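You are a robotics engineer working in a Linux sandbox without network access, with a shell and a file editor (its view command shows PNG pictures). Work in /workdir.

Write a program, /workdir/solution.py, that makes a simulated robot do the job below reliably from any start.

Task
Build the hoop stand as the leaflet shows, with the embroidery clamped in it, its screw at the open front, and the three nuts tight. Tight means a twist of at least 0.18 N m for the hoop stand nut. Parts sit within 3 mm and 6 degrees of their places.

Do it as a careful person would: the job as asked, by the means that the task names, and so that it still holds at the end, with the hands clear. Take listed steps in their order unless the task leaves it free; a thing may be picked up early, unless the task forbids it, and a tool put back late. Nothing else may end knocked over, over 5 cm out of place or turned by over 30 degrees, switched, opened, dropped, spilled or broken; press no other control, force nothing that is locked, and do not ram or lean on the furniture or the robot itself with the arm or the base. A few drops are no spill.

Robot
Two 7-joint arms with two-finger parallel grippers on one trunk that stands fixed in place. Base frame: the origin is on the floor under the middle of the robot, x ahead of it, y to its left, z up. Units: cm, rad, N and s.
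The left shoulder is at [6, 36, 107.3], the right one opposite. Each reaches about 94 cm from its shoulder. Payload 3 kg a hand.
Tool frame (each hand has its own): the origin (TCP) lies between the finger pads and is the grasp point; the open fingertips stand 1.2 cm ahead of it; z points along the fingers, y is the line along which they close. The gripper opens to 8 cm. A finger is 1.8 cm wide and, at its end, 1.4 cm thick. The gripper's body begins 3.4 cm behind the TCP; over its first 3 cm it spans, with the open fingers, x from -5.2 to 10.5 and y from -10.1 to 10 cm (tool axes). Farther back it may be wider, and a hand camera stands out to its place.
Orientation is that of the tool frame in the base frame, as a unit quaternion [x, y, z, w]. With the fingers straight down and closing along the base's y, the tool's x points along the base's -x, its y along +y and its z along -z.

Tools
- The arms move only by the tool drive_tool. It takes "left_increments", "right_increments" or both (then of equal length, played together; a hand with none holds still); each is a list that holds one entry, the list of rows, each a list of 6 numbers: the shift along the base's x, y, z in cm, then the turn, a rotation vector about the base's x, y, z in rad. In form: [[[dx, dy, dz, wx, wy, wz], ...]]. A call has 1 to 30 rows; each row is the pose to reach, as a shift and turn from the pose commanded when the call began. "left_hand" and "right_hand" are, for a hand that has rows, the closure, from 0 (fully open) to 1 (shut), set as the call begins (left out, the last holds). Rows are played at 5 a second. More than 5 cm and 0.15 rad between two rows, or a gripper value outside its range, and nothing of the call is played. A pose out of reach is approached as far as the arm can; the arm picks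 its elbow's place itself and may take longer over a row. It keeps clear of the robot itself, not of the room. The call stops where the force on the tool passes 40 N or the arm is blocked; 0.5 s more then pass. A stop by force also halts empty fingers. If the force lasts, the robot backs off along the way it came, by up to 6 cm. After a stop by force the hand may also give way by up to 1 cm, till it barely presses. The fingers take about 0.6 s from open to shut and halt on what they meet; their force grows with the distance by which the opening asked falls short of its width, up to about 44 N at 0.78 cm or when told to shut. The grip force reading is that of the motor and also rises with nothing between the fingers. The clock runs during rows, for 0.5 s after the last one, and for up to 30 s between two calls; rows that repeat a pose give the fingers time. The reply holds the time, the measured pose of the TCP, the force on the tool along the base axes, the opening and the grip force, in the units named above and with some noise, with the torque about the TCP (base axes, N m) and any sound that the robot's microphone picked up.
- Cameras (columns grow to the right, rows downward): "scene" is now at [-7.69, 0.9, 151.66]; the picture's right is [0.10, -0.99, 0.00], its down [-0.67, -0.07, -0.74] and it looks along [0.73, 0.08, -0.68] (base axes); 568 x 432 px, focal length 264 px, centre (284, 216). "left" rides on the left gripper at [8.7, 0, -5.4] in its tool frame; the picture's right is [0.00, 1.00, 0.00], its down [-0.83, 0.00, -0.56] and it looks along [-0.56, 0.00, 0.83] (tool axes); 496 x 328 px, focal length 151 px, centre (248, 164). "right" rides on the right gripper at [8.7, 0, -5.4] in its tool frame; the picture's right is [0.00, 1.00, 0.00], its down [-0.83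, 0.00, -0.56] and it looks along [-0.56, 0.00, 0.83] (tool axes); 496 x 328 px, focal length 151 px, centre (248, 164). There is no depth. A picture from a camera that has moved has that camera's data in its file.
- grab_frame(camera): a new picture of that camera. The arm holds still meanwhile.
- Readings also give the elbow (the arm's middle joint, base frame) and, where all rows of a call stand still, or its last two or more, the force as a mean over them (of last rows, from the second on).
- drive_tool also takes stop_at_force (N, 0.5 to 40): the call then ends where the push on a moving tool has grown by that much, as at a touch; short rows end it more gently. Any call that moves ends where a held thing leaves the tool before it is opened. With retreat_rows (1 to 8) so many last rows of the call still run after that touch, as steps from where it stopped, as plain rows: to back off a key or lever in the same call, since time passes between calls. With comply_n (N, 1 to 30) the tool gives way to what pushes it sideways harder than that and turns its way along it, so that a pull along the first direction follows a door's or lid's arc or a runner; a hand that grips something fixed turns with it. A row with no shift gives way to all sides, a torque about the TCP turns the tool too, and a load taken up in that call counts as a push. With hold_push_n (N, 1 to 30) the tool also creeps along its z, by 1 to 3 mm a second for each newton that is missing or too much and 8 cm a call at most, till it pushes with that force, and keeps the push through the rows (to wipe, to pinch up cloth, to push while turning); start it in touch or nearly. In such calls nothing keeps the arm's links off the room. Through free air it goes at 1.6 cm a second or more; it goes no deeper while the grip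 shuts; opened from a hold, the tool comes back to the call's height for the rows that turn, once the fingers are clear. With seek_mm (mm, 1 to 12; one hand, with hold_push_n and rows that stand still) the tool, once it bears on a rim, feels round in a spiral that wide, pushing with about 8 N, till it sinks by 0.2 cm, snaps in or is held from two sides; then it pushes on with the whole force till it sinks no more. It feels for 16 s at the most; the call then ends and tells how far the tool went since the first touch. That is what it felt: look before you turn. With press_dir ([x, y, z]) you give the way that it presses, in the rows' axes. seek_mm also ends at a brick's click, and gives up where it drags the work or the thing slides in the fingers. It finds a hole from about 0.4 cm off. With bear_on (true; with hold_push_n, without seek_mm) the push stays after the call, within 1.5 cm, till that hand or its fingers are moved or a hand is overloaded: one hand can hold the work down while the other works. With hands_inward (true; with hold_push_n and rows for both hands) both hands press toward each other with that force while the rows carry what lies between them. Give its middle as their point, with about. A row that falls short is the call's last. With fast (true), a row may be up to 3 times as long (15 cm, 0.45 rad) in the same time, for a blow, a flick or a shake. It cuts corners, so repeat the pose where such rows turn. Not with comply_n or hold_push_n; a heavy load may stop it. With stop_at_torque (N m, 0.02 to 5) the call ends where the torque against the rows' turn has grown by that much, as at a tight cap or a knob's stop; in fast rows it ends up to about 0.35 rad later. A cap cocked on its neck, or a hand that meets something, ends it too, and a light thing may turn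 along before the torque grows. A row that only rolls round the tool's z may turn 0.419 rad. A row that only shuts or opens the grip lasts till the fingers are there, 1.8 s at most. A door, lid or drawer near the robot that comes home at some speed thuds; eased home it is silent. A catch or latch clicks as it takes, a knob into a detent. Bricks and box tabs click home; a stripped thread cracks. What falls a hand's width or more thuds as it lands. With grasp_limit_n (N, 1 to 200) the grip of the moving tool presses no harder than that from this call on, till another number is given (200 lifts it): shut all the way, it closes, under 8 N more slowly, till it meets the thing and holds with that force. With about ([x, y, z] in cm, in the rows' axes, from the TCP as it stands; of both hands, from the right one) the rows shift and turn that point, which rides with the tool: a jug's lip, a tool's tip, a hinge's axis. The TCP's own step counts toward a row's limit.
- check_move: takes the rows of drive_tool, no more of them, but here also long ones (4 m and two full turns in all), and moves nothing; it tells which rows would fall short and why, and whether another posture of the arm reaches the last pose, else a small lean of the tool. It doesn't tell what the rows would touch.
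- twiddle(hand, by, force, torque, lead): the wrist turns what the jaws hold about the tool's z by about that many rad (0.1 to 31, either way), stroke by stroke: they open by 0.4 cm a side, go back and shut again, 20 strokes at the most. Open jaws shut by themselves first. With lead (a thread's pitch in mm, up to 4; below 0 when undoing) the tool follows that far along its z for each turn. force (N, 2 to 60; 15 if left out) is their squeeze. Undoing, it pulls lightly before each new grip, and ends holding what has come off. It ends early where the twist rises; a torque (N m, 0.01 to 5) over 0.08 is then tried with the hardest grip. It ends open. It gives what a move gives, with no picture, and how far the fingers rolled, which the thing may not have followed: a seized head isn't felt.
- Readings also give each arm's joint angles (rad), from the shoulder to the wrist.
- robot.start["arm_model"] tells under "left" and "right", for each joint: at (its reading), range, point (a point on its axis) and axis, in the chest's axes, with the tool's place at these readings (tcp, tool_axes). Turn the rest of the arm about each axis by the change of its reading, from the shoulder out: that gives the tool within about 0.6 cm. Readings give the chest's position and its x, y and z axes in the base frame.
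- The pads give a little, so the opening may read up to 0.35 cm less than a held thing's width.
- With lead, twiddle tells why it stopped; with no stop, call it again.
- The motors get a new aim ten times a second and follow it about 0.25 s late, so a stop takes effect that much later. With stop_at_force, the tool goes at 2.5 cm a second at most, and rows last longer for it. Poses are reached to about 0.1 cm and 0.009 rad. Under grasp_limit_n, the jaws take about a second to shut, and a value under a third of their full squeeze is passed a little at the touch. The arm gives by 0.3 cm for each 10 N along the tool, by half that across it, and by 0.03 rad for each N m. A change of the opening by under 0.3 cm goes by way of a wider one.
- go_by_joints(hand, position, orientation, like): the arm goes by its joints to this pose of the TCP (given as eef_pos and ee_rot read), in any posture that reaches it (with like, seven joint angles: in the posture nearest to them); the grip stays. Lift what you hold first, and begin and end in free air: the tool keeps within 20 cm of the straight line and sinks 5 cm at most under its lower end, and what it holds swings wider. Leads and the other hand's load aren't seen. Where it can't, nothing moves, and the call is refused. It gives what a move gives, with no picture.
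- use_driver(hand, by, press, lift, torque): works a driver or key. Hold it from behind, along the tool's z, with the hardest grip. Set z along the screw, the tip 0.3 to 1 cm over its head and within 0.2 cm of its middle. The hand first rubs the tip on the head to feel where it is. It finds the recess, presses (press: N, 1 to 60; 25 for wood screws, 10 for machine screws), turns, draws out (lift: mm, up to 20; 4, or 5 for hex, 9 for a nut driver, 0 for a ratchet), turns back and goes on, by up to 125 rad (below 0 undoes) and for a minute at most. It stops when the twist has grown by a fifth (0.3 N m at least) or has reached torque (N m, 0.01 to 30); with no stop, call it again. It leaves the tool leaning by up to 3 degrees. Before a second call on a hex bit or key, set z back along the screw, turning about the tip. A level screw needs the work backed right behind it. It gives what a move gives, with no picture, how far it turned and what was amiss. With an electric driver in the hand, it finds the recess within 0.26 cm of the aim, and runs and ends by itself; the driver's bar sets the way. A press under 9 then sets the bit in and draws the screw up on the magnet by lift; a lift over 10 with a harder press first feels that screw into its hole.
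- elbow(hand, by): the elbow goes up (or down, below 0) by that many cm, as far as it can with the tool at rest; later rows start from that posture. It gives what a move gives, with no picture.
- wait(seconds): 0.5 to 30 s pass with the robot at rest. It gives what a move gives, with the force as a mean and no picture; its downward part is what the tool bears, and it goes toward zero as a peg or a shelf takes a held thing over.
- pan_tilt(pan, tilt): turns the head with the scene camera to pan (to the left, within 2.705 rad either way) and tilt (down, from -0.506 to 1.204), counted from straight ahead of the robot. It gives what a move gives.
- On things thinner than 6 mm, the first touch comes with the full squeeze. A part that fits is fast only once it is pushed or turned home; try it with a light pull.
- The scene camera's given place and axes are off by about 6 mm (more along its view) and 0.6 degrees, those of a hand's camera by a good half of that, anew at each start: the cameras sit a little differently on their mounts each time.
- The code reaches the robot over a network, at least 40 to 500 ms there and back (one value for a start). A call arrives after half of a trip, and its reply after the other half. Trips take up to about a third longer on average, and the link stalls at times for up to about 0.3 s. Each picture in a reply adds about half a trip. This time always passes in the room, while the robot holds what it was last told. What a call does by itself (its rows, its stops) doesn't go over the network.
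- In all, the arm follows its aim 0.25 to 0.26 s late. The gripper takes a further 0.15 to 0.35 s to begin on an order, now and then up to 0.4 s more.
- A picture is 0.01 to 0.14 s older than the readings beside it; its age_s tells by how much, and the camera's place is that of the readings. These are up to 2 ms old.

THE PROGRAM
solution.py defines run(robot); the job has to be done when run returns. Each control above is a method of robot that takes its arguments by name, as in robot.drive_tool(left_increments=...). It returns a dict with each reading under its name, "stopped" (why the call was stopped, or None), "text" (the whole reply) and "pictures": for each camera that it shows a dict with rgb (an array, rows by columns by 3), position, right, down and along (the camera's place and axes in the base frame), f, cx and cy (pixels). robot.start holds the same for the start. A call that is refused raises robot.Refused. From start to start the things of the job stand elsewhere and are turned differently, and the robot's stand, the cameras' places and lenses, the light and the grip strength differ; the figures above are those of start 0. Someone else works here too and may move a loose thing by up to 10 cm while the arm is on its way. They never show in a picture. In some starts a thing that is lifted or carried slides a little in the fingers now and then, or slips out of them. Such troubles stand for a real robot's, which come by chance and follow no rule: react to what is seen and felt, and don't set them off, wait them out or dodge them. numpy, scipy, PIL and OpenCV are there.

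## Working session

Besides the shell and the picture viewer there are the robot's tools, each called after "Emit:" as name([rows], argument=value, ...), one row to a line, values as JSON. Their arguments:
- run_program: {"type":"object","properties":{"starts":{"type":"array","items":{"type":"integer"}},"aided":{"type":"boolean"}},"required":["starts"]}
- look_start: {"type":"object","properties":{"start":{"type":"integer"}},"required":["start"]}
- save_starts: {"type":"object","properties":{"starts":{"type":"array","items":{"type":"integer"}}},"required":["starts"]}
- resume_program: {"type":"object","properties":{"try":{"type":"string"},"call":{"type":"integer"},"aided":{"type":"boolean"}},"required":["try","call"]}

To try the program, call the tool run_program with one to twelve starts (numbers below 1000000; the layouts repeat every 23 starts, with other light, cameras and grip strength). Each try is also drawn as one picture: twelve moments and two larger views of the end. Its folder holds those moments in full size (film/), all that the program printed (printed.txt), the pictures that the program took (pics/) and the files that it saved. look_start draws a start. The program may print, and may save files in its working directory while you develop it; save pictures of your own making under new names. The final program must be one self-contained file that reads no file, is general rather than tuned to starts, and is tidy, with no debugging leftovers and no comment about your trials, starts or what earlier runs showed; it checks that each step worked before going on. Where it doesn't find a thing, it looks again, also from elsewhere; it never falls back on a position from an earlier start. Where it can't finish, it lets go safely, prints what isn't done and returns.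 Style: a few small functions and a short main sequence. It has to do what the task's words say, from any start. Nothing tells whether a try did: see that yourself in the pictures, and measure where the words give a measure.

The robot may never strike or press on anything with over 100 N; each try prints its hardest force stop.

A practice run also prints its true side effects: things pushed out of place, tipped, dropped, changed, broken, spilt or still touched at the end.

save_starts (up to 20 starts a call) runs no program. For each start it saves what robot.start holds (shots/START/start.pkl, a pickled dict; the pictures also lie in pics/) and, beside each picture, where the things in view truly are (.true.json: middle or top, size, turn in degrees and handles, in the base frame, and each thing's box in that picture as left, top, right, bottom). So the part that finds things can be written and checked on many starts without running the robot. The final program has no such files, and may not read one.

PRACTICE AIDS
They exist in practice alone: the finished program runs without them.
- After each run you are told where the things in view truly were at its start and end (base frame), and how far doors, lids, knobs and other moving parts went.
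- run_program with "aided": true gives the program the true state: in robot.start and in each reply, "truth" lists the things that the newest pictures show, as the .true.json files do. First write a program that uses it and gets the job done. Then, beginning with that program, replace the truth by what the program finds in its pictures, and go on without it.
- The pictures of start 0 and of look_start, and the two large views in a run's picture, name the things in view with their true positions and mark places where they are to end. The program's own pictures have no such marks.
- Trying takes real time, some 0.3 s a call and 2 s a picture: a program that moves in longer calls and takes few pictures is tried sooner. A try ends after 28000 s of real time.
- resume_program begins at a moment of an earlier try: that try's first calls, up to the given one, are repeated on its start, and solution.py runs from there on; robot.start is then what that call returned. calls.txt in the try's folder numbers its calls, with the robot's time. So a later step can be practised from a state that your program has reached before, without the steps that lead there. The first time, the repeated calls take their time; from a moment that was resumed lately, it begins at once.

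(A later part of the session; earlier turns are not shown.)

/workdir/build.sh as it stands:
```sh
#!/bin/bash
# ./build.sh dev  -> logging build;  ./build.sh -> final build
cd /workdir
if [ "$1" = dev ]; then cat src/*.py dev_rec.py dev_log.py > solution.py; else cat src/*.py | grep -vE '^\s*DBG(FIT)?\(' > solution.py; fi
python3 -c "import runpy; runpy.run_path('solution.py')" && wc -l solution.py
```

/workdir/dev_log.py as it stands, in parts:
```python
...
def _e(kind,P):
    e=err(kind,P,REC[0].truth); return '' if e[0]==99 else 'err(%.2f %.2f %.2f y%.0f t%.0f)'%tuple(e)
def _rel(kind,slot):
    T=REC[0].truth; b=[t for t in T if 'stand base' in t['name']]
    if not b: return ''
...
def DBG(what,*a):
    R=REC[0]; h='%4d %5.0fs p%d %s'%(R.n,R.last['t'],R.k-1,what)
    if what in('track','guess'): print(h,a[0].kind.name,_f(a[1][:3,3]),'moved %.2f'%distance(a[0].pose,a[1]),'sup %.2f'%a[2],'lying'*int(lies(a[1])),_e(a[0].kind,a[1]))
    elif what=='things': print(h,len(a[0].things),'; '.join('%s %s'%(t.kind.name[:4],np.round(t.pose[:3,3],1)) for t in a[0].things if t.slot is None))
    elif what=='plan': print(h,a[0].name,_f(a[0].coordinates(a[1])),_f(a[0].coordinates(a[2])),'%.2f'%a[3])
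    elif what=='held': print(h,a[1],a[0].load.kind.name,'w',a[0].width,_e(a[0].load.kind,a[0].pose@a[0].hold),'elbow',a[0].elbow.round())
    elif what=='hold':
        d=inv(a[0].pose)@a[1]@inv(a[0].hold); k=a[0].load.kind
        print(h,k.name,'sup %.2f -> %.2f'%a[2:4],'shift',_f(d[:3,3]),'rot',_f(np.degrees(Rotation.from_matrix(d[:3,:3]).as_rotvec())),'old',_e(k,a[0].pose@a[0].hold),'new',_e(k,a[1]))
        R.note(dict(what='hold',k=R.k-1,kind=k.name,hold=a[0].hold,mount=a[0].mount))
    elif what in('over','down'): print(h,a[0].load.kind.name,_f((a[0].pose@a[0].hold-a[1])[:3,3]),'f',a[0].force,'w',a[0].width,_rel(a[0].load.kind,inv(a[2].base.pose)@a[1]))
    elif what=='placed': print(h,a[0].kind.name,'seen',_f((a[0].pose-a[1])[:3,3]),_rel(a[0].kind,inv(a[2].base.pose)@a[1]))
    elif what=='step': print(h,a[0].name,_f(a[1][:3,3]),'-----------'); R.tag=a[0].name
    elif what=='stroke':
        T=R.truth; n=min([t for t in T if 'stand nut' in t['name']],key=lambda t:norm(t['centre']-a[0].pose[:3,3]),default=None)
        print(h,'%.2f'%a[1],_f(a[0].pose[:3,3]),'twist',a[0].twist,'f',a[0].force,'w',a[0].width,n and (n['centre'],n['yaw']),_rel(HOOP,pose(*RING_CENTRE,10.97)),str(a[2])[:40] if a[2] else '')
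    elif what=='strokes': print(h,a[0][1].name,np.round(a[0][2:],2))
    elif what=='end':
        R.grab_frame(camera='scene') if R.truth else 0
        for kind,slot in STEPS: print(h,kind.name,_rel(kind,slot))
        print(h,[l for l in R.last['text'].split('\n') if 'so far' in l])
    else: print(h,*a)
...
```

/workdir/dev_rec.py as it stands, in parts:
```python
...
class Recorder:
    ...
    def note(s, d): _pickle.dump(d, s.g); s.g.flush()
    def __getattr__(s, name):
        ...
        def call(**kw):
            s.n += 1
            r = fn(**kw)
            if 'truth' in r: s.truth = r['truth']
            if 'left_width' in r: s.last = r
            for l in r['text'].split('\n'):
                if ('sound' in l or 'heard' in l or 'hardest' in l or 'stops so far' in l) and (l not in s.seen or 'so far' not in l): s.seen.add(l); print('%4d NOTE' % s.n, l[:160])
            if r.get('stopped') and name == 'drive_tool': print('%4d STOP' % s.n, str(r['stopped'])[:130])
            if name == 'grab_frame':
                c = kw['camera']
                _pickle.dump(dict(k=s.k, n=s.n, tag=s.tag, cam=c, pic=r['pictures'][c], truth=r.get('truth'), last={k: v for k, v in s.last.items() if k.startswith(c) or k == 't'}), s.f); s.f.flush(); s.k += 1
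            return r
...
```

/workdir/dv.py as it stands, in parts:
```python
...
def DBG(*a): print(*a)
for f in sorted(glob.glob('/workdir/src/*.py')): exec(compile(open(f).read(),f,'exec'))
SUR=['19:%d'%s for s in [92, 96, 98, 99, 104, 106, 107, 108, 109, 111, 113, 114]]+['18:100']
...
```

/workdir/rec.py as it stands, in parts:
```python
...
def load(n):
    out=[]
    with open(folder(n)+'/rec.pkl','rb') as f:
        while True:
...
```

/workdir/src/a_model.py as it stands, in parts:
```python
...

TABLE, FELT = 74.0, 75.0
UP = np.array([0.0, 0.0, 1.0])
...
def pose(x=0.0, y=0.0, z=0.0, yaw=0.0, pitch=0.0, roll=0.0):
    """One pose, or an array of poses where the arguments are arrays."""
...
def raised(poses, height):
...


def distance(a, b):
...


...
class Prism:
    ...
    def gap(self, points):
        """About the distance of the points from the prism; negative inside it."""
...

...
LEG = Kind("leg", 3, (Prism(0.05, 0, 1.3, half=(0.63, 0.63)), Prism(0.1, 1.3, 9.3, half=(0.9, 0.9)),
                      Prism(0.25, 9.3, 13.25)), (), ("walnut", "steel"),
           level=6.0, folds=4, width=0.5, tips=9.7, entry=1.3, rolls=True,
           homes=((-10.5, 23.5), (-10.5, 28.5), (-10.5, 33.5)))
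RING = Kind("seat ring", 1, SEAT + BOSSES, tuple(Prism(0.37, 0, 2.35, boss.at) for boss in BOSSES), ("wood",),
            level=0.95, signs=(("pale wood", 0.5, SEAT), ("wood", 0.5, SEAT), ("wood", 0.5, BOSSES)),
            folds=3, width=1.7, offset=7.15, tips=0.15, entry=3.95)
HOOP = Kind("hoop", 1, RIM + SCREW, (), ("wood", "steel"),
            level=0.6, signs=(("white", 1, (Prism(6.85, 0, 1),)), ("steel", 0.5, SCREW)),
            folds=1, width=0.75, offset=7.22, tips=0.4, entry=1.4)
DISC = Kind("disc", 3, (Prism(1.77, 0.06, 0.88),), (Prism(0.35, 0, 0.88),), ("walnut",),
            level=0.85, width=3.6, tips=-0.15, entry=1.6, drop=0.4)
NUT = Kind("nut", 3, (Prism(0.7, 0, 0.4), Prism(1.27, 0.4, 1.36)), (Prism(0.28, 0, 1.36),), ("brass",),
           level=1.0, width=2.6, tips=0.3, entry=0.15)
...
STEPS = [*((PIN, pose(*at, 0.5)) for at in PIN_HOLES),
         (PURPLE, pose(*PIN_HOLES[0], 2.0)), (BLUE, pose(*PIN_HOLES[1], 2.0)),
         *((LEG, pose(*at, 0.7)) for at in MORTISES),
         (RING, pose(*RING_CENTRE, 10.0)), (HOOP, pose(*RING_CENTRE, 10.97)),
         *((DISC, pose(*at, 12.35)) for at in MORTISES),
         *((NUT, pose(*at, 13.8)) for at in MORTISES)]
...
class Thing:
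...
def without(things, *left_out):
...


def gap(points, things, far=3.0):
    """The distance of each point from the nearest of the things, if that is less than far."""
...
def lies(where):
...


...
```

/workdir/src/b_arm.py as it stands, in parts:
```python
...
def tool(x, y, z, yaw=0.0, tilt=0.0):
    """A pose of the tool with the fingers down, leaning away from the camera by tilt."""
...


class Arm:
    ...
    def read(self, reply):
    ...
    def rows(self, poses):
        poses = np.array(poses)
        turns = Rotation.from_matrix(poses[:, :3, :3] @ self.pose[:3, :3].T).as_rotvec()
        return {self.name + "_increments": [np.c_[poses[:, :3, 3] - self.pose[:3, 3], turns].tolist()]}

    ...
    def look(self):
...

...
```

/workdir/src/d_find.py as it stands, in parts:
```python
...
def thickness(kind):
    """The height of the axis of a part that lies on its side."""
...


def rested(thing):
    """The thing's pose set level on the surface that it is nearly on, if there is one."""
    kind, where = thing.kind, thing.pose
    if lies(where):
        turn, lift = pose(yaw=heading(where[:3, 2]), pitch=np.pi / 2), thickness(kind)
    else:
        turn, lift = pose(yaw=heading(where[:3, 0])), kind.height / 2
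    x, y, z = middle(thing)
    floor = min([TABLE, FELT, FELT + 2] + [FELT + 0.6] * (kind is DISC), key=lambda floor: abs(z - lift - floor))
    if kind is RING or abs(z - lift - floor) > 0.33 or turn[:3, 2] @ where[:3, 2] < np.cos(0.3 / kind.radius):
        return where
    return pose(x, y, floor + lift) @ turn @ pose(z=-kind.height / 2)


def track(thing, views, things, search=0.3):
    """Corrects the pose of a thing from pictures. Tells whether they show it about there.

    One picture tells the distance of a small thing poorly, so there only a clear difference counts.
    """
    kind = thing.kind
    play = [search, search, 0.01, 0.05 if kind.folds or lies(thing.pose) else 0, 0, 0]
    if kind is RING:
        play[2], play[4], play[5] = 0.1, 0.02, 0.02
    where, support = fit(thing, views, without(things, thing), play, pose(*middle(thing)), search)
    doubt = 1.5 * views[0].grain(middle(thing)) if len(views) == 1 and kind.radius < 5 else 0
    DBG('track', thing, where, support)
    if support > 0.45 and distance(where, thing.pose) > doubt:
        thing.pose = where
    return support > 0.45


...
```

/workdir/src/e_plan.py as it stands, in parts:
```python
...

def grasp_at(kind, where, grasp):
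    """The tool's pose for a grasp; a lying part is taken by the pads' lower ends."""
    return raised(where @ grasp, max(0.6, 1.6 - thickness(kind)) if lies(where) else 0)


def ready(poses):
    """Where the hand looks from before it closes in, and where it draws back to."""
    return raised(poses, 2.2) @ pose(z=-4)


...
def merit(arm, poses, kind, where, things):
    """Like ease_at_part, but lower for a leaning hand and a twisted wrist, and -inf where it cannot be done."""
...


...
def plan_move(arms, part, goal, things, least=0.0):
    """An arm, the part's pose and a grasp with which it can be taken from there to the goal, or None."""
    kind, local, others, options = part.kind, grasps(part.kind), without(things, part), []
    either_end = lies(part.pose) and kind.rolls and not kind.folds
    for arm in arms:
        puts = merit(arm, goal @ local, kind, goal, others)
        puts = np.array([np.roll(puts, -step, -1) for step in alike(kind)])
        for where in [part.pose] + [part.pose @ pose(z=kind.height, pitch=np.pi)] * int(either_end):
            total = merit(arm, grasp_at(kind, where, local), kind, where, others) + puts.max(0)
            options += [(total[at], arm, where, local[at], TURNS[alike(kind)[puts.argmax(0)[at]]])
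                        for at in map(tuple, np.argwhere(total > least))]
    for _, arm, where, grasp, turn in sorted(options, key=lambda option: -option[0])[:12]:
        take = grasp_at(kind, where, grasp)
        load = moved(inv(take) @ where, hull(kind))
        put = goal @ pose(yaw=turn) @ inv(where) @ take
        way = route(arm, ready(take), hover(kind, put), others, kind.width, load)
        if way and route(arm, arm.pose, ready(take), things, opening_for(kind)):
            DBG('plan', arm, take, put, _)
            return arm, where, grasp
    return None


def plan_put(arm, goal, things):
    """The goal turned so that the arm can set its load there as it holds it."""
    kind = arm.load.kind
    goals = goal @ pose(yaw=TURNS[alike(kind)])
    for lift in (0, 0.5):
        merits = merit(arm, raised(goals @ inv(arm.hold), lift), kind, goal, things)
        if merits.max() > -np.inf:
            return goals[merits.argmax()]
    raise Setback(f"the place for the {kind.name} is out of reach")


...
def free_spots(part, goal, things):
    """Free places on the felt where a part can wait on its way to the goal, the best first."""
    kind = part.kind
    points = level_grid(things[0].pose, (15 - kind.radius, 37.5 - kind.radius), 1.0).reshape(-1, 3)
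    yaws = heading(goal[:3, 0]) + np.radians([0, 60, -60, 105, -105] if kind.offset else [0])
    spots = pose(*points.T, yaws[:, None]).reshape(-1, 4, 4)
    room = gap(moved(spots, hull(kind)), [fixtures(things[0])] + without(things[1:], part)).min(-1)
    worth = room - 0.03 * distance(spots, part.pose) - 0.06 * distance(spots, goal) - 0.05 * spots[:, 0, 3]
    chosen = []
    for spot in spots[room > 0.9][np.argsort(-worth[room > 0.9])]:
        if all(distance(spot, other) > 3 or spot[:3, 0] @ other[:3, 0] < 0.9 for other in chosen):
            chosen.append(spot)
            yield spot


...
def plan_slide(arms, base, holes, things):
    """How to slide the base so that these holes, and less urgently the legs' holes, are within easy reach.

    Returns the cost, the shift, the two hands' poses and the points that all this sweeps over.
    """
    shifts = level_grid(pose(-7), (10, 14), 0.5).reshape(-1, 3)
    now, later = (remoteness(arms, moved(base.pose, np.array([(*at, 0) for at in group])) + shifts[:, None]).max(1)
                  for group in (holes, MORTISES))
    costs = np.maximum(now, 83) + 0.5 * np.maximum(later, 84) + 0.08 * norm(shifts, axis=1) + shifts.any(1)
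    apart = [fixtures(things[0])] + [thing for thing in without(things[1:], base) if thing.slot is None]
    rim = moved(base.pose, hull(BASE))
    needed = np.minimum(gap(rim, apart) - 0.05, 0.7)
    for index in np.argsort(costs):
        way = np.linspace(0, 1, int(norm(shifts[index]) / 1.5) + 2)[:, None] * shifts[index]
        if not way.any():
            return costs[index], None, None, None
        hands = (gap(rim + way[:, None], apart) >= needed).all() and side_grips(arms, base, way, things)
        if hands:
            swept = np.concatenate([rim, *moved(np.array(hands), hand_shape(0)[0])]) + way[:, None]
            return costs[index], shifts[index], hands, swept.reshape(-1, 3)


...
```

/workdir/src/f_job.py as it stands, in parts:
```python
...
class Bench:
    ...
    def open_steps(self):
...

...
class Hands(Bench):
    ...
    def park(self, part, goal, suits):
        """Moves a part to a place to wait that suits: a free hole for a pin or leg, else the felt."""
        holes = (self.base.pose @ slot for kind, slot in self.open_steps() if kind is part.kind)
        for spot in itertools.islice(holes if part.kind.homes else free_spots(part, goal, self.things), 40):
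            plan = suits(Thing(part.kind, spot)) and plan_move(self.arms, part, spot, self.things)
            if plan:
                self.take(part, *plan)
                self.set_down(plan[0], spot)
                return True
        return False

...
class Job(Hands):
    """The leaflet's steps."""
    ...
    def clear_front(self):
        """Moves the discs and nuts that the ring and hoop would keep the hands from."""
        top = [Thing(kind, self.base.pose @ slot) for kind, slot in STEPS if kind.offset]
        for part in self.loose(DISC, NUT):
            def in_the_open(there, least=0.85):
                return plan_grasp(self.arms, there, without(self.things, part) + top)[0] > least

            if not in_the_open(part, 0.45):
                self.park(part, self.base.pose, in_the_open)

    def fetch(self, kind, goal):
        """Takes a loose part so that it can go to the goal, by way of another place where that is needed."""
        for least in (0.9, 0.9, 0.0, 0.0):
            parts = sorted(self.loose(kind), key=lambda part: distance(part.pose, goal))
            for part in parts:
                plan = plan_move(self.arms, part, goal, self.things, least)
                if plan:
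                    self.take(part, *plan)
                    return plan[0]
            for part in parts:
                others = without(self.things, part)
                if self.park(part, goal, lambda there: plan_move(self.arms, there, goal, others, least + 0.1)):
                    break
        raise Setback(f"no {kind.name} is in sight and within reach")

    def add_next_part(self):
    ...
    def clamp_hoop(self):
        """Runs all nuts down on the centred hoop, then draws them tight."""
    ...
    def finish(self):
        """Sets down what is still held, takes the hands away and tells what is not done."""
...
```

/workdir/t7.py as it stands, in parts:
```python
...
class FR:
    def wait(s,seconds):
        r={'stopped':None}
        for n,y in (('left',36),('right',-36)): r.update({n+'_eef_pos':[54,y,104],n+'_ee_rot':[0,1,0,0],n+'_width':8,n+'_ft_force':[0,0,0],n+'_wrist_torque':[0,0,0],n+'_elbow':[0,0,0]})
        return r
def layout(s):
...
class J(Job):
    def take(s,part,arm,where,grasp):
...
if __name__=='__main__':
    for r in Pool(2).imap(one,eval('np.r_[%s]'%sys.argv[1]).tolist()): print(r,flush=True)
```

```bash
cd /workdir && cat > ed.py <<'E'
A,B,C,D,P,J=['/workdir/src/'+f+'.py' for f in ('a_model','b_arm','c_view','d_find','e_plan','f_job')]
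def sub(f,a,b):
    s=open(f).read(); assert s.count(a)==1,(f,a,s.count(a)); open(f,'w').write(s.replace(a,b))
def between(f,a,b,new):
    s=open(f).read(); i=s.index(a); j=s.index(b,i) if b else len(s); open(f,'w').write(s[:i]+new+s[j:])
E
python3 - <<'E'
from ed import *
between(P,'def grasp_at','def ready','''def grasp_at(kind, where, grasp):
    """The tool's pose for a grasp, raised where the fingertips would meet what the part lies on."""
    if lies(where):
        return raised(where @ grasp, max(0.6, 1.6 - thickness(kind)))
    on_peg = abs(where[2, 3] - PEG) < 0.1
    return raised(where @ grasp, 0 if on_peg else max(0.2 - kind.tips, 0))


''')
sub(A,'TABLE, FELT = 74.0, 75.0','TABLE, FELT, PEG = 74.0, 75.0, 75.6    # heights that parts rest at')
sub(D,'[FELT + 0.6] * (kind is DISC)','[PEG] * (kind is DISC)')
sub(P,'puts = merit(arm, goal @ local, kind, goal, others)','puts = merit(arm, raised(goal @ local, kind.drop), kind, goal, others)')
sub(P,'for lift in (0, 0.5):','for lift in (kind.drop, 0.8):')
sub(J,'''        """Moves the discs and nuts that the ring and hoop would keep the hands from."""
        top = [Thing(kind, self.base.pose @ slot) for kind, slot in STEPS if kind.offset]''','''        """Moves the discs and nuts that the stand will keep the hands from once it is up."""
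        top = [Thing(kind, self.base.pose @ slot) for kind, slot in STEPS if kind in (LEG, RING, HOOP)]''')
sub(J,'least=0.85):','least=0.75):')
sub(J,'''            if kind is RING:
                self.clear_front()''','''            if kind in (LEG, RING):
                self.clear_front()''')
sub('dev_log.py',"    elif what=='strokes': print(h,a[0][1].name,np.round(a[0][2:],2))\n","    elif what=='settle': R.st=getattr(R,'st','')+' %.0f'%(100*norm(a[0]))\n")
sub('dev_log.py',"    elif what=='held': print(h,a[1],a[0].load.kind.name,'w',a[0].width,_e(a[0].load.kind,a[0].pose@a[0].hold),'elbow',a[0].elbow.round())","    elif what=='held':\n        if a[1]=='gripped' and R.truth: a[0].look(); R.note(dict(what='grip',k=R.k-1,kind=a[0].load.kind.name,hold=a[0].hold,mount=a[0].mount))\n        print(h,a[1],a[0].load.kind.name,'w',a[0].width,_e(a[0].load.kind,a[0].pose@a[0].hold),'elbow',a[0].elbow.round(),'settle',getattr(R,'st','')); R.st=''")
sub('dev_log.py',"_rel(a[0].load.kind,inv(a[2].base.pose)@a[1]))\n    elif what=='placed'","_rel(a[0].load.kind,inv(a[2].base.pose)@a[1]),getattr(R,'st','')); R.st=''\n    elif what=='placed'")
sub('dev_log.py',"str(a[2])[:40] if a[2] else '')","'STOP'*bool(a[2]),getattr(R,'st','')); R.st=''")
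sub('dev_rec.py',"if r.get('stopped') and name == 'drive_tool':","if r.get('stopped') and name == 'drive_tool' and 'as was asked' not in r['stopped']:")
E
cat > t8.py <<'E'
# dry run with a perfect mock robot, to catch plain errors
from t7 import *
class MR:
    class Refused(Exception): pass
    def __init__(s): s.P={n:tool(54,y,104) for n,y in (('left',36),('right',-36))}; s.W=dict(left=8,right=8); s.t=0; s.n=0; s.tw=0; s.ang={}
    def rep(s):
        r={'stopped':None}; s.n+=1
        for n in s.P: r.update({n+'_eef_pos':s.P[n][:3,3],n+'_ee_rot':Rotation.from_matrix(s.P[n][:3,:3]).as_quat(),n+'_width':s.W[n],n+'_ft_force':[0,0,-1.*(s.P[n][2,3]<s.z0)],n+'_wrist_torque':[0,0,s.tw],n+'_elbow':[0,0,0]})
        return r
    z0=90.55
    def wait(s,seconds): s.t+=seconds; return s.rep()
    def drive_tool(s,**k):
        for n in s.P:
            if n+'_increments' in k:
                R=np.array(k[n+'_increments'][0]); assert len(R)<=30; s.t+=.2*len(R)+.7
                Q=Rotation.from_rotvec(np.r_[np.zeros((1,3)),R[:,3:]]); f=3 if k.get('fast') else 1
                assert norm(np.diff(np.r_[np.zeros((1,3)),R[:,:3]],axis=0),axis=1).max()<=5*f and (Q[1:]*Q[:-1].inv()).magnitude().max()<=.15*f,(Q[1:]*Q[:-1].inv()).magnitude().max()
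                s.P[n]=s.P[n].copy(); s.P[n][:3,3]+=R[-1,:3]; s.P[n][:3,:3]=Q[-1].as_matrix()@s.P[n][:3,:3]
                near=min(s.j.things[2:],key=lambda t:gap(s.P[n][None,:3,3]-[0,0,.7],[t])[0]-(t.kind is NUT)*.5)
                if n+'_hand' in k: s.W[n]=8*(1-k[n+'_hand']) or (near.kind.width-.1)*(gap(s.P[n][None,:3,3],[near])[0]<1.5)
                s.tw=0
                if near.kind is NUT and near.slot is not None and s.W[n]<3: s.ang[near]=s.ang.get(near,0)-R[-1,5]; s.tw=np.clip((s.ang[near]-39)*.55,0,.33)
        return s.rep()
dv.DBG=lambda *a:0; dv.track=lambda *a,**k:True; dv.fit=lambda t,*a,**k:(t.pose,.9); Arm.look=lambda s:None; Job.survey=lambda s:None
for n in eval('np.r_[%s]'%sys.argv[1]):
    r=MR(); j=r.j=Job(r); j.things=layout(n); j.base=j.things[1]; t=time.time()
    while j.open_steps(): j.add_next_part()
    t1=r.t; j.clamp_hoop(); j.finish(); print(n,'sim',t1,r.t,'calls',r.n,'cpu',time.time()-t)
E
export OMP_NUM_THREADS=1; python3 t8.py 5; time python3 t7.py 1,3,7,8,9,13,14,15,16,19,21
```

```text
1 (17 things, 14s) blR0 >(62,-36) SLIDE[-6.5  5. ] piL4 piR2 puR-6!0.3 blR2 diR-1 >(72,-18) diR0 >(79,-18) leR3 leR2 leL2 seL0 hoR0 diR3 diR4 diR1 nuR3 nuR1 nuR0 CR1.0 TR-0/2.6 TL-0/2.6 TR3/1.3
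3 (17 things, 8s) SLIDE[-6.5  5. ] piL4 piR2 puL3 blR2 diR-1 >(72,-18) diR0 >(79,-18) leR3 leR2 leL2 seL0 hoR0 diR3 diR4 diR1 nuR3 nuR1 nuR0 CR1.0 TR-0/2.6 TL-0/2.6 TR3/1.3
7 (17 things, 37s) nuR0 >(62,-21) nuR0 >(62,-15) SLIDE[-3.5 -0.5] piR4 piR1 puR-4 blR1 diR-1?0.0 >(72,-26) nuR0 >(62,-9) leR2 leR2 leL2 seL0 hoR0 diR2 diL1!0.3 diR1!0.3 nuR4 nuR2 nuR1 CR1.0 TR-0/2.6 TL-0/2.6 TR2/1.6
8 (17 things, 200s) SLIDE[-2.   0.5] piL4!0.1 piR4 puR0 >(67,-14) puL-6!0.3 blR-5 diL0 >(78,14) nuR0 >(68,-5) leR6 leL2 leL2 seL0 hoR0 diR4!0.2 diL1 diL2 nuR4!0.3 SLIDE[-1.  0.] nuR4?0.1 nuR1 CR1.0 TR-0/2.6 TL-0/2.6 TR4/0.8
9 (17 things, 7s) SLIDE[-6.5  1. ] piL3 piR2 puL3 blR2 diL-3?0.0 >(73,15) nuR-1 >(63,-4) leR3 leL2 leL2 seL0 hoR0 diL-4 diR3 diL1 nuR3 nuL4 nuR0 CR1.0 TR-0/2.6 TL-0/2.6 TR4/1.3
13 (17 things, 8s) SLIDE[-6.5  6. ] piL1 piL3 puL1 blL-4 diL-1 >(72,-2) diR2 >(79,-2) leL2 leL2 leL-2 seL0 hoR2 diL2 diR2 diR4?0.4 nuL3 nuL0 nuL0 CL1.0 TL-0/2.6 TL-0/2.6 TL3/2.1
14 (17 things, 134s) puR0 >(72,-40) SLIDE[-6.5 -5.5] piR-6!0.3 piR3 puR-5!0.2 blR3 nuR0 >(68,-11) nuR0 >(67,-17) leR4 leL2 leR5 seL3 hoR0 diR4 diR1 diR1!0.3 nuR3 SLIDE[-1.  0.] nuL4 nuR3 CR1.0 TR-0/2.6 TR-0/2.6 TR4/1.6
15 (17 things, 29s) SLIDE[-6.5  3.5] piL3 piL-5 puL-4 blR1 >(76,0) blL-5 diL-1 >(76,32) leL3 leL2 leL2 seL0 hoR3!0.3 diL3 diL1 diL1 nuL4 nuR2 nuL0 CL1.0 TL-0/2.6 TL-0/2.6 TL4/1.6
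16 (17 things, 12s) SLIDE[-6.5 -1. ] piL2 piR3 puL3 blR-5 nuL-3?0.3 >(63,-6) leL3 nuR0 >(63,0) leL2 leL2 seL0 hoR0 diR4 diL2 diL1!0.3 nuR4 nuR1 nuR1 CL1.0 TL-0/2.6 TR-0/2.6 TL4/1.3
19 (17 things, 8s) SLIDE[-6.5  6. ] piL-5 piR2 puR-5!0.3 blR2 diR-1 >(72,-18) diR0 >(79,-18) leR3 leR2 leL2 seL0 hoR0 diR3 diR4?0.4 diR1 nuR3 nuR0 nuR0 CR1.0 TR-0/2.6 TL-0/2.6 TR3/1.3
21 (17 things, 14s) nuL0 >(64,4) SLIDE[-6.5  6. ] piL1 piL3 puR0 >(72,-3) puL1 blL3 diL-1 >(73,-2) diL0 >(79,30) leL2 leL2 leL-2 seL0 hoR2!0.3 diL2 diR1 diR4?0.4 nuL2 nuL0 nuL0 CL1.0 TL-0/2.6 TL-0/2.6 TL3/2.1Traceback (most recent call last):
  File "/workdir/t8.py", line 27, in <module>
    while j.open_steps(): j.add_next_part()
                          ~~~~~~~~~~~~~~~^^
  File "/workdir/src/f_job.py", line 315, in add_next_part
    self.build_in(self.carrier() or self.fetch(kind, self.base.pose @ slot), slot)
    ~~~~~~~~~~~~~^^^^^^^^^^^^^^^^^^^^^^^^^^^^^^^^^^^^^^^^^^^^^^^^^^^^^^^^^^^^^^^^^
  File "/workdir/src/f_job.py", line 218, in build_in
    self.insert(arm, self.base.pose @ slot)
    ~~~~~~~~~~~^^^^^^^^^^^^^^^^^^^^^^^^^^^^
  File "/workdir/src/f_job.py", line 196, in insert
    raise Setback(f"the {kind.name} does not go into its place")
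dv.Setback: the nut does not go into its place

real	4m0.942s
user	7m48.198s
sys	0m0.810s
```

```bash
cd /workdir && python3 - <<'E'
from ed import *
sub('t8.py',"[0,0,-1.*(s.P[n][2,3]<s.z0)]","[0,0,-1.*s.z0]")
sub('t8.py',"    z0=90.55\n","    z0=0\n")
sub('t8.py',"                s.tw=0\n","                s.tw=0; s.z0=abs(R[-1,2]-.35)<.01\n")
sub(P,'np.maximum(now, 83) + 0.5 * np.maximum(later, 84) + 0.08 * norm(shifts, axis=1)','np.maximum(now, 84) + 0.5 * np.maximum(later, 84) + np.abs(shifts) @ (0.05, 0.2, 0)')
E
export OMP_NUM_THREADS=1; timeout 300 python3 t8.py 5; time timeout 250 python3 t7.py 0,1,9,13,19,21
```

```text
The hoop stand is built and its nuts are tight.
5 sim 650.6999999999991 1439.79999999999 calls 641 cpu 7.7361578941345215
0 (17 things, 6s) SLIDE[-6.5  0. ] piL2 piR3 puL4 blR3 diL0 >(72,19) nuL0 >(63,0) leL3 leL2 leL-2 seL0 hoR0 diL3 diR3 diL1!0.3 nuL3 nuR4 nuL0 CL1.0 TL-0/2.6 TL-0/2.6 TL3/1.3
1 (17 things, 12s) blR0 >(71,-26) SLIDE[-6.5  3. ] piL4 piR2 puR-5 blR2 diR0 >(72,-20) leR3 leR2 leL2 seL0 hoR0 diR4 diL1!0.3 diR1 nuR4 nuR2 nuR0 CR1.0 TR-0/2.6 TL-0/2.6 TR3/1.3
9 (17 things, 6s) SLIDE[-6.5  0. ] piL3 piR2 puL3 blR2 diL-3?0.0 >(73,14) nuR-1 >(63,-4) leR3 leL2 leL2 seL0 hoR0 diL-4 diR3 diL1 nuR3 nuL4 nuR0 CR1.0 TR-0/2.6 TL-0/2.6 TR3/1.3
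13 (17 things, 6s) SLIDE[-6.5 -1. ] piL2 piR4 puL2 blR4 nuR0 >(63,5) leL3 leL2 leL-2 seL0 hoR1 diR4!0.3 diL2 diL1!0.3 nuL3 nuR1 nuR4 CL1.0 TL-0/2.6 TL-0/2.6 TL3/1.3
19 (17 things, 6s) SLIDE[-6.5  4. ] piL4 piR2 puR-5 blR2 diR0 >(72,-20) leR3 leR2 leL2 seL0 hoR0 diR4 diL1!0.3 diR1 nuR4 nuR1 nuR0 CR1.0 TR-0/2.6 TL-0/2.6 TR3/1.3
21 (17 things, 71s) SLIDE[-6.  -1.5] piL2 piR4 puR0 >(62,2) puL2 blR-4 nuR-1?0.1 >(64,0) leL3 leL2 leL-2 seL0 hoR3 diL3?0.0 diL1 diL1!0.3 nuL3 nuR1 FAIL no nut is in sight and within reach
real	1m29.289s
user	1m46.341s
sys	0m0.619s
```

```bash
cd /workdir && python3 - <<'E'
from ed import *
between(J,'''            def in_the_open(''','''    def fetch(''','''            def in_the_open(there):
                return plan_move(self.arms, there, raised(there.pose, 15), without(self.things, part) + top, 1.45)

            if not in_the_open(part):
                self.park(part, part.pose, lambda there: distance(there.pose, top[-1].pose) > 21 and in_the_open(there))

''')
between(J,'''        holes = (self.base.pose @ slot for kind''','''            if plan:
                self.take(part, *plan)
                self.set_down''','''        holes = [self.base.pose @ slot for kind, slot in self.open_steps() if kind is part.kind]
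        for least, spot in itertools.product((1.4, 0), holes if part.kind.homes else free_spots(part, goal, self.things)):
            plan = suits(Thing(part.kind, spot)) and plan_move(self.arms, part, spot, self.things, least)
''')
sub(P,'''        if all(distance(spot, other) > 3 or spot[:3, 0] @ other[:3, 0] < 0.9 for other in chosen):
            chosen.append(spot)
            yield spot
''','''        if all(distance(spot, other) > 3.5 or spot[:3, 0] @ other[:3, 0] < 0.9 for other in chosen):
            chosen.append(spot)
    return chosen[:30]
''')
E
export OMP_NUM_THREADS=1; ./build.sh dev; time timeout 560 python3 t7.py 0:23
```

```text
1386 solution.py
0 (17 things, 9s) SLIDE[-6.5  0. ] piL2 piR3 puL4 blR3 diL0 >(74,22) nuR0 >(72,-15) leL3 leL2 leL-2 seL0 hoR0 diR4 diL1 diL1 nuL3 nuR0 nuL0 CL1.0 TL-0/2.6 TL-0/2.6 TL3/1.3
1 (17 things, 15s) blR0 >(71,-26) SLIDE[-6.5  3. ] piL4 piR2 puR-5 blR2 diR0 >(72,-24) leR3 leR2 leL2 seL0 hoR0 diR4 diL1!0.3 diR1 nuR4 nuR2 nuR0 CR1.0 TR-0/2.6 TL-0/2.6 TR3/1.3
2 (17 things, 9s) SLIDE[-6.5  0. ] piL2 piR3 puL-4 blR-3 diR0 >(72,-17) nuR0 >(62,-26) leL3 leL2 leL2 seL0 hoR1 diR4 diR1 diL1!0.3 nuL3 nuR0 nuR1 CL1.0 TL-0/2.6 TR-0/2.6 TL3/1.3
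3 (17 things, 9s) SLIDE[-6.5  3. ] piL4 piR2 puL3 blR2 diR0 >(72,-24) leR3 leR2 leL2 seL0 hoR0 diR4 diL1!0.3 diR1 nuR4 nuR2 nuR0 CR1.0 TR-0/2.6 TL-0/2.6 TR3/1.3
4 (17 things, 12s) puL0 >(71,21) SLIDE[-6.5  0. ] piL2 piR3 puL2 blR3 diL0 >(75,22) nuR0 >(71,-17) leL3 leL2 leL2 seL0 hoR0 diR4 diL1 diL1 nuL3 nuR0 nuR1 CL1.0 TL-0/2.6 TR-0/2.6 TL3/1.3
5 (17 things, 9s) SLIDE[-6.5  0. ] piL2 piR3 puL2 blR3 diR0 >(72,-17) nuR0 >(62,-26) leL3 leL2 leL2 seL0 hoR1 diR4 diR1 diL1!0.3 nuL3 nuR0 nuR1 CL1.0 TL-0/2.6 TR-0/2.6 TL3/1.3
6 (17 things, 12s) blL0 >(71,21) SLIDE[-6.5  0. ] piL2 piR3 puR0 >(71,-14) puL3 blL-6!0.3 diL0 >(75,22) nuR0 >(71,-17) leL3 leL2 leL2 seL0 hoR0 diR4 diL1 diL1 nuL3 nuR0 nuR1 CL1.0 TL-0/2.6 TR-0/2.6 TL3/1.3
7 (17 things, 26s) nuR0 >(62,-21) nuR0 >(62,-14) SLIDE[-3.5 -0.5] piR4 piR1 puR-4 blR1 diL-1?0.0 >(78,13) nuR0 >(62,-36) leR2 leR2 leL2 seL0 hoR0 diR2 diL1!0.3 diL2 nuR3 nuR1 nuR0 CR1.0 TR-0/2.6 TL-0/2.6 TR2/1.6
8 (17 things, 144s) SLIDE[-2.  0.] piL-5!0.1 piR4 puR0 >(67,-14) puL-6!0.2 blR-5 diR0 >(77,-22) nuR0 >(67,-31) leR5 leL2 leL2 seL0 hoR0 diR4!0.3 diL1!0.3 diR1 nuR4!0.4 nuR2 nuR0 CR1.0 TR-0/2.6 TL-0/2.6 TR-5/0.5
9 (17 things, 13s) SLIDE[-6.5  0. ] piL3 piR2 puL3 blR2 diL-4?0.2 >(75,17) nuR-1 >(71,-22) leR3 leL2 leL2 seL0 hoR0 diR3 diL1!0.3 diL1 nuR3 nuR1 nuR0 CR1.0 TR-0/2.6 TL-0/2.6 TR3/1.3
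10 (17 things, 9s) SLIDE[-6.5  0. ] piL3 piR2 puR-5!0.2 blR2 diL0 >(75,17) nuR0 >(72,-21) leR3 leL2 leL2 seL0 hoR0 diR3 diL1!0.3 diL1 nuR3 nuR1 nuR0 CR1.0 TR-0/2.6 TL-0/2.6 TR3/1.3
11 (17 things, 16s) blR0 >(62,-21) SLIDE[-6.5 -3. ] piL2 piR3 puR0 >(71,-12) puL2 blR3 nuR0 >(62,-21) leL3 leL2 leL-2 seL0 hoR0 diR4 diL1 diL1!0.3 nuL4 nuR2 nuR2 CL1.0 TL-0/2.6 TL-0/2.6 TL3/1.3
12 (17 things, 12s) piL0 piL0 puR1 blR3 >(62,-24) blL3 leL3 leL2 leL2 seL0 hoR0 >(78,-7) hoL1 diL2!0.0 diL2 diL-1 nuL3 nuL2 nuL0 CL1.0 TL-0/2.6 TL3/1.8 TL3/1.3
13 (17 things, 9s) SLIDE[-6.5 -1. ] piL2 piR4 puL2 blR4 nuR0 >(71,-13) leL3 leL2 leL-2 seL0 hoR1 diR4!0.3 diL2 diL1!0.3 nuL3 nuR1 nuR2 CL1.0 TL-0/2.6 TL-0/2.6 TL3/1.3
14 (17 things, 77s) puR2 >(86,-31) SLIDE[-6.5 -5.5] piR-6!0.3 piR3 puR-5!0.2 blR3 nuL1 >(76,6) nuR0 >(67,-36) leR4 leL2 leR5 seL3 hoR0 diR4 diR1 diR1!0.3 nuR3 SLIDE[-1.  0.] nuL1 nuR0 CR1.0 TR-0/2.6 TR-0/2.6 TR4/1.6
15 (17 things, 26s) SLIDE[-6.5  3.5] piL3 piL-5 puL-4 blR1 >(76,0) blL-5 diL2 >(76,-4) leL3 leL2 leL2 seL0 hoR3!0.3 diL3 diR2 diL1!0.3 nuL4 nuR2 nuL0 CL1.0 TL-0/2.6 TL-0/2.6 TL4/1.6
16 (17 things, 22s) SLIDE[-6.5  0. ] piL2 piR3 puL3 blR-5 diL0 >(75,22) nuL-3?0.3 >(71,-17) leL3 nuR0 >(62,-26) leL2 leL2 seL0 hoR0 diR4 diL1 diL1 nuR-4 nuR0 nuR1 CL1.0 TL-0/2.6 TR-0/2.6 TL3/1.3
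17 (17 things, 8s) SLIDE[-6.5  0. ] piL2 piR3 puL2 blR3 diL0 >(71,22) nuR0 >(72,-16) leL3 leL2 leL2 seL0 hoR0 diR4 diL1 diL1 nuL3 nuR0 nuR1 CL1.0 TL-0/2.6 TR-0/2.6 TL3/1.3
18 (17 things, 8s) SLIDE[-6.5  0. ] piL2 piR3 puL-6 blR3 diL0 >(75,22) nuR0 >(71,-17) leL3 leL2 leL2 seL0 hoR0 diR4 diL1 diL1 nuL3 nuR0 nuR1 CL1.0 TL-0/2.6 TR-0/2.6 TL3/1.3
19 (17 things, 9s) SLIDE[-6.5  4. ] piL4 piR2 puR-5 blR2 diR0 >(72,-24) leR3 leR2 leL2 seL0 hoR0 diR4 diL1!0.3 diR1 nuR4 nuR1 nuR0 CR1.0 TR-0/2.6 TL-0/2.6 TR3/1.3
20 (17 things, 9s) SLIDE[-6.5  0. ] piL2 piR3 puR0 >(72,-15) puL3 blR3 diL0 >(75,22) nuL0 >(62,-11) leL3 leL2 leL2 seL0 hoR0 diR4 diL1 diL1 nuL3 nuR0 nuL0 CL1.0 TL-0/2.6 TR-0/2.6 TL3/1.3
21 (17 things, 15s) SLIDE[-6.  -1.5] piL2 piR4 puR0 >(62,2) puL2 blR-4 diL0?0.2 >(72,27) nuR1 >(71,-14) nuR-1?0.1 >(62,-21) leL3 leL2 leL-2 seL0 hoR3 diL3 diL1 diL1 nuL3 nuR0 nuL2 CL1.0 TL-0/2.6 TL-0/2.6 TL3/1.3
22 (17 things, 8s) SLIDE[-6.5  0. ] piL2 piR3 puL2 blR3 diR0 >(72,-17) nuR0 >(62,-26) leL3 leL2 leL2 seL0 hoR1 diR4 diR1 diL1!0.3 nuL3 nuR0 nuR1 CL1.0 TL-0/2.6 TR-0/2.6 TL3/1.3
real	4m3.462s
user	8m1.033s
sys	0m0.829s
```

Emit:
run_program(starts=[23,24,25,27,30,31,35,36,37,38,39,44], aided=true)

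```text
start 23: the program crashed; ended at 167 s after 60 calls; force stops 0; side effects: none; picture: runs/021_start23/film.png
truly, at the start (base frame, cm): hoop stand base middle [83.2, 2.7, 76.0], turned -90.0 degrees; walnut leg middle [64.8, 36.1, 81.6], turned -90.0 degrees; walnut leg middle [64.8, 31.1, 81.6], turned -90.0 degrees; walnut leg middle [64.9, 26.1, 81.6], turned -90.0 degrees; hoop seat ring middle [80.3, 36.1, 76.2], turned 80.0 degrees; beaded embroidery hoop middle [81.8, -22.3, 75.7], turned -90.0 degrees; walnut clamp disc middle [64.9, 19.4, 76.0], turned -90.0 degrees; walnut clamp disc middle [64.9, 12.8, 76.0], turned -90.0 degrees; walnut clamp disc middle [65.0, 6.2, 76.0], turned -90.0 degrees; brass spool pin middle [65.1, -16.6, 78.1], turned -90.0 degrees; purple nylon reel middle [62.9, -25.9, 76.9], turned 176.0 degrees; brass spool pin middle [65.1, -20.6, 78.1], turned -90.0 degrees; blue nylon reel middle [69.0, -19.5, 76.9], turned 101.0 degrees; hoop stand nut middle [65.0, -0.2, 75.7], turned -90.0 degrees; hoop stand nut middle [65.0, -5.8, 75.7], turned -90.0 degrees; hoop stand nut middle [63.2, -13.3, 75.7], turned -124.0 degrees
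truly, at the end (base frame, cm): hoop stand base middle [77.0, 3.4, 76.0], turned -90.0 degrees; beaded embroidery hoop middle [75.9, -28.3, 75.7], turned -90.0 degrees; walnut clamp disc middle [64.9, 19.4, 76.0], turned -90.0 degrees; walnut clamp disc middle [64.9, 12.8, 76.0], turned -90.0 degrees; walnut clamp disc middle [65.0, 6.2, 76.0], turned -90.0 degrees; brass spool pin middle [65.1, -16.6, 78.1], turned -90.0 degrees; purple nylon reel middle [62.9, -25.9, 76.9], turned 176.0 degrees; brass spool pin middle [65.1, -20.6, 78.1], turned -90.0 degrees; blue nylon reel middle [69.0, -19.5, 76.9], turned 101.0 degrees; hoop stand nut middle [65.0, -0.2, 75.7], turned -90.0 degrees; hoop stand nut middle [65.0, -5.8, 75.7], turned -90.0 degrees; hoop stand nut middle [63.2, -13.3, 75.7], turned -124.0 degrees; green bead board middle [75.5, 2.7, 75.2], turned -90.0 degrees; hoop stand leaflet middle [104.2, 6.1, 87.3], turned -87.0 degrees
part.pose
               ~~~~~~~~~~~~~^^^^^^^^^^^^^^^^^^^
  File "solution.py", line 1025, in close_in
    return self.pinch(arm, kind, target)
           ~~~~~~~~~~^^^^^^^^^^^^^^^^^^^
  File "solution.py", line 1028, in pinch
    arm.settle(target)
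    ~~~~~~~~~~^^^^^^^^
  File "solution.py", line 298, in settle
    DBG('settle', moved(goal - self.pose, np.array([point]))[0])
    ~~~^^^^^^^^^^^^^^^^^^^^^^^^^^^^^^^^^^^^^^^^^^^^^^^^^^^^^^^^^
  File "solution.py", line 1372, in DBG
    elif what=='settle': R.st=getattr(R,'st','')+' %.0f'%(100*norm(a[0]))
                              ~~~~~~~~~~~~~~~~~~^~~~~~~~~~~~~~~~~~~~~~~~~
TypeError: unsupported operand type(s) for +: 'function' and 'str'

Traceback (most recent call last):
  File "solution.py", line 1382, in run
    try: _run(REC[0])
         ~~~~^^^^^^^^
  File "solution.py", line 1300, in run
    job.add_next_part()
    ~~~~~~~~~~~~~~~~~^^
  File "solution.py", line 1217, in add_next_part
    self.build_in(self.carrier() or self.fetch(kind, self.base.pose @ slot), slot)
                                    ~~~~~~~~~~^^^^^^^^^^^^^^^^^^^^^^^^^^^^^
  File "solution.py", line 1200, in fetch
    self.take(part, *plan)
    ~~~~~~~~~^^^^^^^^^^^^^
  File "solution.py", line 1046, in take
    arm.hold = self.close_in(arm, kind, target) @ inv(target) @ part.pose
               ~~~~~~~~~~~~~^^^^^^^^^^^^^^^^^^^
  File "solution.py", line 1025, in close_in
    return self.pinch(arm, kind, target)
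           ~~~~~~~~~~^^^^^^^^^^^^^^^^^^^
  File "solution.py", line 1028, in pinch
    arm.settle(target)
    ~~~~~~~~~~^^^^^^^^
  File "solution.py", line 298, in settle
    DBG('settle', moved(goal - self.pose, np.array([point]))[0])
    ~~~^^^^^^^^^^^^^^^^^^^^^^^^^^^^^^^^^^^^^^^^^^^^^^^^^^^^^^^^^
  File "solution.py", line 1372, in DBG
    elif what=='settle': R.st=getattr(R,'st','')+' %.0f'%(100*norm(a[0]))
                              ~~~~~~~~~~~~~~~~~~^~~~~~~~~~~~~~~~~~~~~~~~~
TypeError: unsupported operand type(s) for +: 'function' and 'str'

start 24: the program crashed; ended at 105 s after 42 calls; force stops 0; side effects: none; picture: runs/021_start24/film.png
truly, at the start (base frame, cm): hoop stand base middle [83.7, -7.5, 76.0], turned -90.0 degrees; walnut leg middle [65.5, 26.0, 81.6], turned -90.0 degrees; walnut leg middle [65.5, 21.0, 81.6], turned -90.0 degrees; walnut leg middle [65.5, 16.0, 81.6], turned -90.0 degrees; hoop seat ring middle [81.5, 18.0, 77.0], turned -90.0 degrees; beaded embroidery hoop middle [82.2, -32.5, 75.7], turned -90.0 degrees; walnut clamp disc middle [65.5, 9.3, 76.0], turned -90.0 degrees; walnut clamp disc middle [65.5, 2.7, 76.0], turned -90.0 degrees; walnut clamp disc middle [65.5, -3.9, 76.0], turned -90.0 degrees; brass spool pin middle [65.5, -26.7, 78.1], turned -90.0 degrees; purple nylon reel middle [69.5, -35.9, 76.9], turned -114.0 degrees; brass spool pin middle [65.5, -30.7, 78.1], turned -90.0 degrees; blue nylon reel middle [70.9, -18.2, 76.9], turned 29.0 degrees; hoop stand nut middle [65.5, -10.3, 75.7], turned -90.0 degrees; hoop stand nut middle [65.5, -15.9, 75.7], turned -90.0 degrees; hoop stand nut middle [65.5, -21.5, 75.7], turned -90.0 degrees
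truly, at the end (base frame, cm): hoop stand base middle [83.7, -7.5, 76.0], turned -90.0 degrees; walnut leg middle [65.5, 26.0, 81.6], turned -90.0 degrees; walnut leg middle [65.5, 21.0, 81.6], turned -90.0 degrees; walnut leg middle [65.5, 16.0, 81.6], turned -90.0 degrees; hoop seat ring middle [81.5, 18.0, 77.0], turned -90.0 degrees; beaded embroidery hoop middle [82.2, -32.5, 75.7], turned -90.0 degrees; walnut clamp disc middle [65.5, 9.3, 76.0], turned -90.0 degrees; walnut clamp disc middle [65.5, 2.7, 76.0], turned -90.0 degrees; walnut clamp disc middle [65.5, -3.9, 76.0], turned -90.0 degrees; brass spool pin middle [65.5, -26.7, 78.1], turned -90.0 degrees; purple nylon reel middle [69.5, -35.9, 76.9], turned -114.0 degrees; brass spool pin middle [65.5, -30.7, 78.1], turned -90.0 degrees; blue nylon reel middle [70.9, -18.2, 76.9], turned 29.0 degrees; hoop stand nut middle [65.5, -10.3, 75.7], turned -90.0 degrees; hoop stand nut middle [65.5, -15.9, 75.7], turned -90.0 degrees; hoop stand nut middle [65.5, -21.5, 75.7], turned -90.0 degrees
part.pose
               ~~~~~~~~~~~~~^^^^^^^^^^^^^^^^^^^
  File "solution.py", line 1025, in close_in
    return self.pinch(arm, kind, target)
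           ~~~~~~~~~~^^^^^^^^^^^^^^^^^^^
  File "solution.py", line 1028, in pinch
    arm.settle(target)
    ~~~~~~~~~~^^^^^^^^
  File "solution.py", line 298, in settle
    DBG('settle', moved(goal - self.pose, np.array([point]))[0])
    ~~~^^^^^^^^^^^^^^^^^^^^^^^^^^^^^^^^^^^^^^^^^^^^^^^^^^^^^^^^^
  File "solution.py", line 1372, in DBG
    elif what=='settle': R.st=getattr(R,'st','')+' %.0f'%(100*norm(a[0]))
                              ~~~~~~~~~~~~~~~~~~^~~~~~~~~~~~~~~~~~~~~~~~~
TypeError: unsupported operand type(s) for +: 'function' and 'str'

Traceback (most recent call last):
  File "solution.py", line 1382, in run
    try: _run(REC[0])
         ~~~~^^^^^^^^
  File "solution.py", line 1300, in run
    job.add_next_part()
    ~~~~~~~~~~~~~~~~~^^
  File "solution.py", line 1211, in add_next_part
    self.draw_base_near(PIN_HOLES if kind in (PIN, PURPLE, BLUE) else MORTISES)
    ~~~~~~~~~~~~~~~~~~~^^^^^^^^^^^^^^^^^^^^^^^^^^^^^^^^^^^^^^^^^^^^^^^^^^^^^^^^
  File "solution.py", line 1180, in draw_base_near
    if not self.park(part, self.base.pose, lambda there: gap(swept, [there]).min() > 1.5):
           ~~~~~~~~~^^^^^^^^^^^^^^^^^^^^^^^^^^^^^^^^^^^^^^^^^^^^^^^^^^^^^^^^^^^^^^^^^^^^^
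  File "solution.py", line 1131, in park
    self.take(part, *plan)
    ~~~~~~~~~^^^^^^^^^^^^^
  File "solution.py", line 1046, in take
    arm.hold = self.close_in(arm, kind, target) @ inv(target) @ part.pose
               ~~~~~~~~~~~~~^^^^^^^^^^^^^^^^^^^
  File "solution.py", line 1025, in close_in
    return self.pinch(arm, kind, target)
           ~~~~~~~~~~^^^^^^^^^^^^^^^^^^^
  File "solution.py", line 1028, in pinch
    arm.settle(target)
    ~~~~~~~~~~^^^^^^^^
  File "solution.py", line 298, in settle
    DBG('settle', moved(goal - self.pose, np.array([point]))[0])
    ~~~^^^^^^^^^^^^^^^^^^^^^^^^^^^^^^^^^^^^^^^^^^^^^^^^^^^^^^^^^
  File "solution.py", line 1372, in DBG
    elif what=='settle': R.st=getattr(R,'st','')+' %.0f'%(100*norm(a[0]))
                              ~~~~~~~~~~~~~~~~~~^~~~~~~~~~~~~~~~~~~~~~~~~
TypeError: unsupported operand type(s) for +: 'function' and 'str'

start 25: the program crashed; ended at 153 s after 60 calls; force stops 0; side effects: none; picture: runs/021_start25/film.png
truly, at the start (base frame, cm): hoop stand base middle [83.7, 2.5, 76.0], turned -90.0 degrees; walnut leg middle [65.5, 36.0, 81.6], turned -90.0 degrees; walnut leg middle [65.5, 31.0, 81.6], turned -90.0 degrees; walnut leg middle [65.5, 26.0, 81.6], turned -90.0 degrees; hoop seat ring middle [81.5, 28.0, 77.0], turned -90.0 degrees; beaded embroidery hoop middle [82.2, -22.5, 75.7], turned -90.0 degrees; walnut clamp disc middle [65.5, 19.3, 76.0], turned -90.0 degrees; walnut clamp disc middle [65.5, 12.7, 76.0], turned -90.0 degrees; walnut clamp disc middle [65.5, 6.1, 76.0], turned -90.0 degrees; brass spool pin middle [65.5, -16.7, 78.1], turned -90.0 degrees; purple nylon reel middle [68.9, -21.1, 76.9], turned -13.0 degrees; brass spool pin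 middle [65.5, -20.7, 78.1], turned -90.0 degrees; blue nylon reel middle [57.1, -27.1, 75.9], turned -25.0 degrees; hoop stand nut middle [65.5, -0.3, 75.7], turned -90.0 degrees; hoop stand nut middle [65.5, -5.9, 75.7], turned -90.0 degrees; hoop stand nut middle [64.2, -12.5, 75.7], turned 14.0 degrees
truly, at the end (base frame, cm): hoop stand base middle [77.4, 3.0, 76.0], turned -91.0 degrees; beaded embroidery hoop middle [82.2, -22.5, 75.7], turned -90.0 degrees; walnut clamp disc middle [65.5, 12.7, 76.0], turned -90.0 degrees; walnut clamp disc middle [65.5, 6.1, 76.0], turned -90.0 degrees; brass spool pin middle [65.5, -16.7, 78.1], turned -90.0 degrees; purple nylon reel middle [68.9, -21.1, 76.9], turned -13.0 degrees; brass spool pin middle [65.5, -20.7, 78.1], turned -90.0 degrees; blue nylon reel middle [57.1, -27.1, 75.9], turned -25.0 degrees; hoop stand nut middle [65.5, -5.9, 75.7], turned -90.0 degrees; hoop stand nut middle [64.2, -12.5, 75.7], turned 14.0 degrees; green bead board middle [76.0, 2.5, 75.2], turned -90.0 degrees
part.pose
               ~~~~~~~~~~~~~^^^^^^^^^^^^^^^^^^^
  File "solution.py", line 1025, in close_in
    return self.pinch(arm, kind, target)
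           ~~~~~~~~~~^^^^^^^^^^^^^^^^^^^
  File "solution.py", line 1028, in pinch
    arm.settle(target)
    ~~~~~~~~~~^^^^^^^^
  File "solution.py", line 298, in settle
    DBG('settle', moved(goal - self.pose, np.array([point]))[0])
    ~~~^^^^^^^^^^^^^^^^^^^^^^^^^^^^^^^^^^^^^^^^^^^^^^^^^^^^^^^^^
  File "solution.py", line 1372, in DBG
    elif what=='settle': R.st=getattr(R,'st','')+' %.0f'%(100*norm(a[0]))
                              ~~~~~~~~~~~~~~~~~~^~~~~~~~~~~~~~~~~~~~~~~~~
TypeError: unsupported operand type(s) for +: 'function' and 'str'

Traceback (most recent call last):
  File "solution.py", line 1382, in run
    try: _run(REC[0])
         ~~~~^^^^^^^^
  File "solution.py", line 1300, in run
    job.add_next_part()
    ~~~~~~~~~~~~~~~~~^^
  File "solution.py", line 1217, in add_next_part
    self.build_in(self.carrier() or self.fetch(kind, self.base.pose @ slot), slot)
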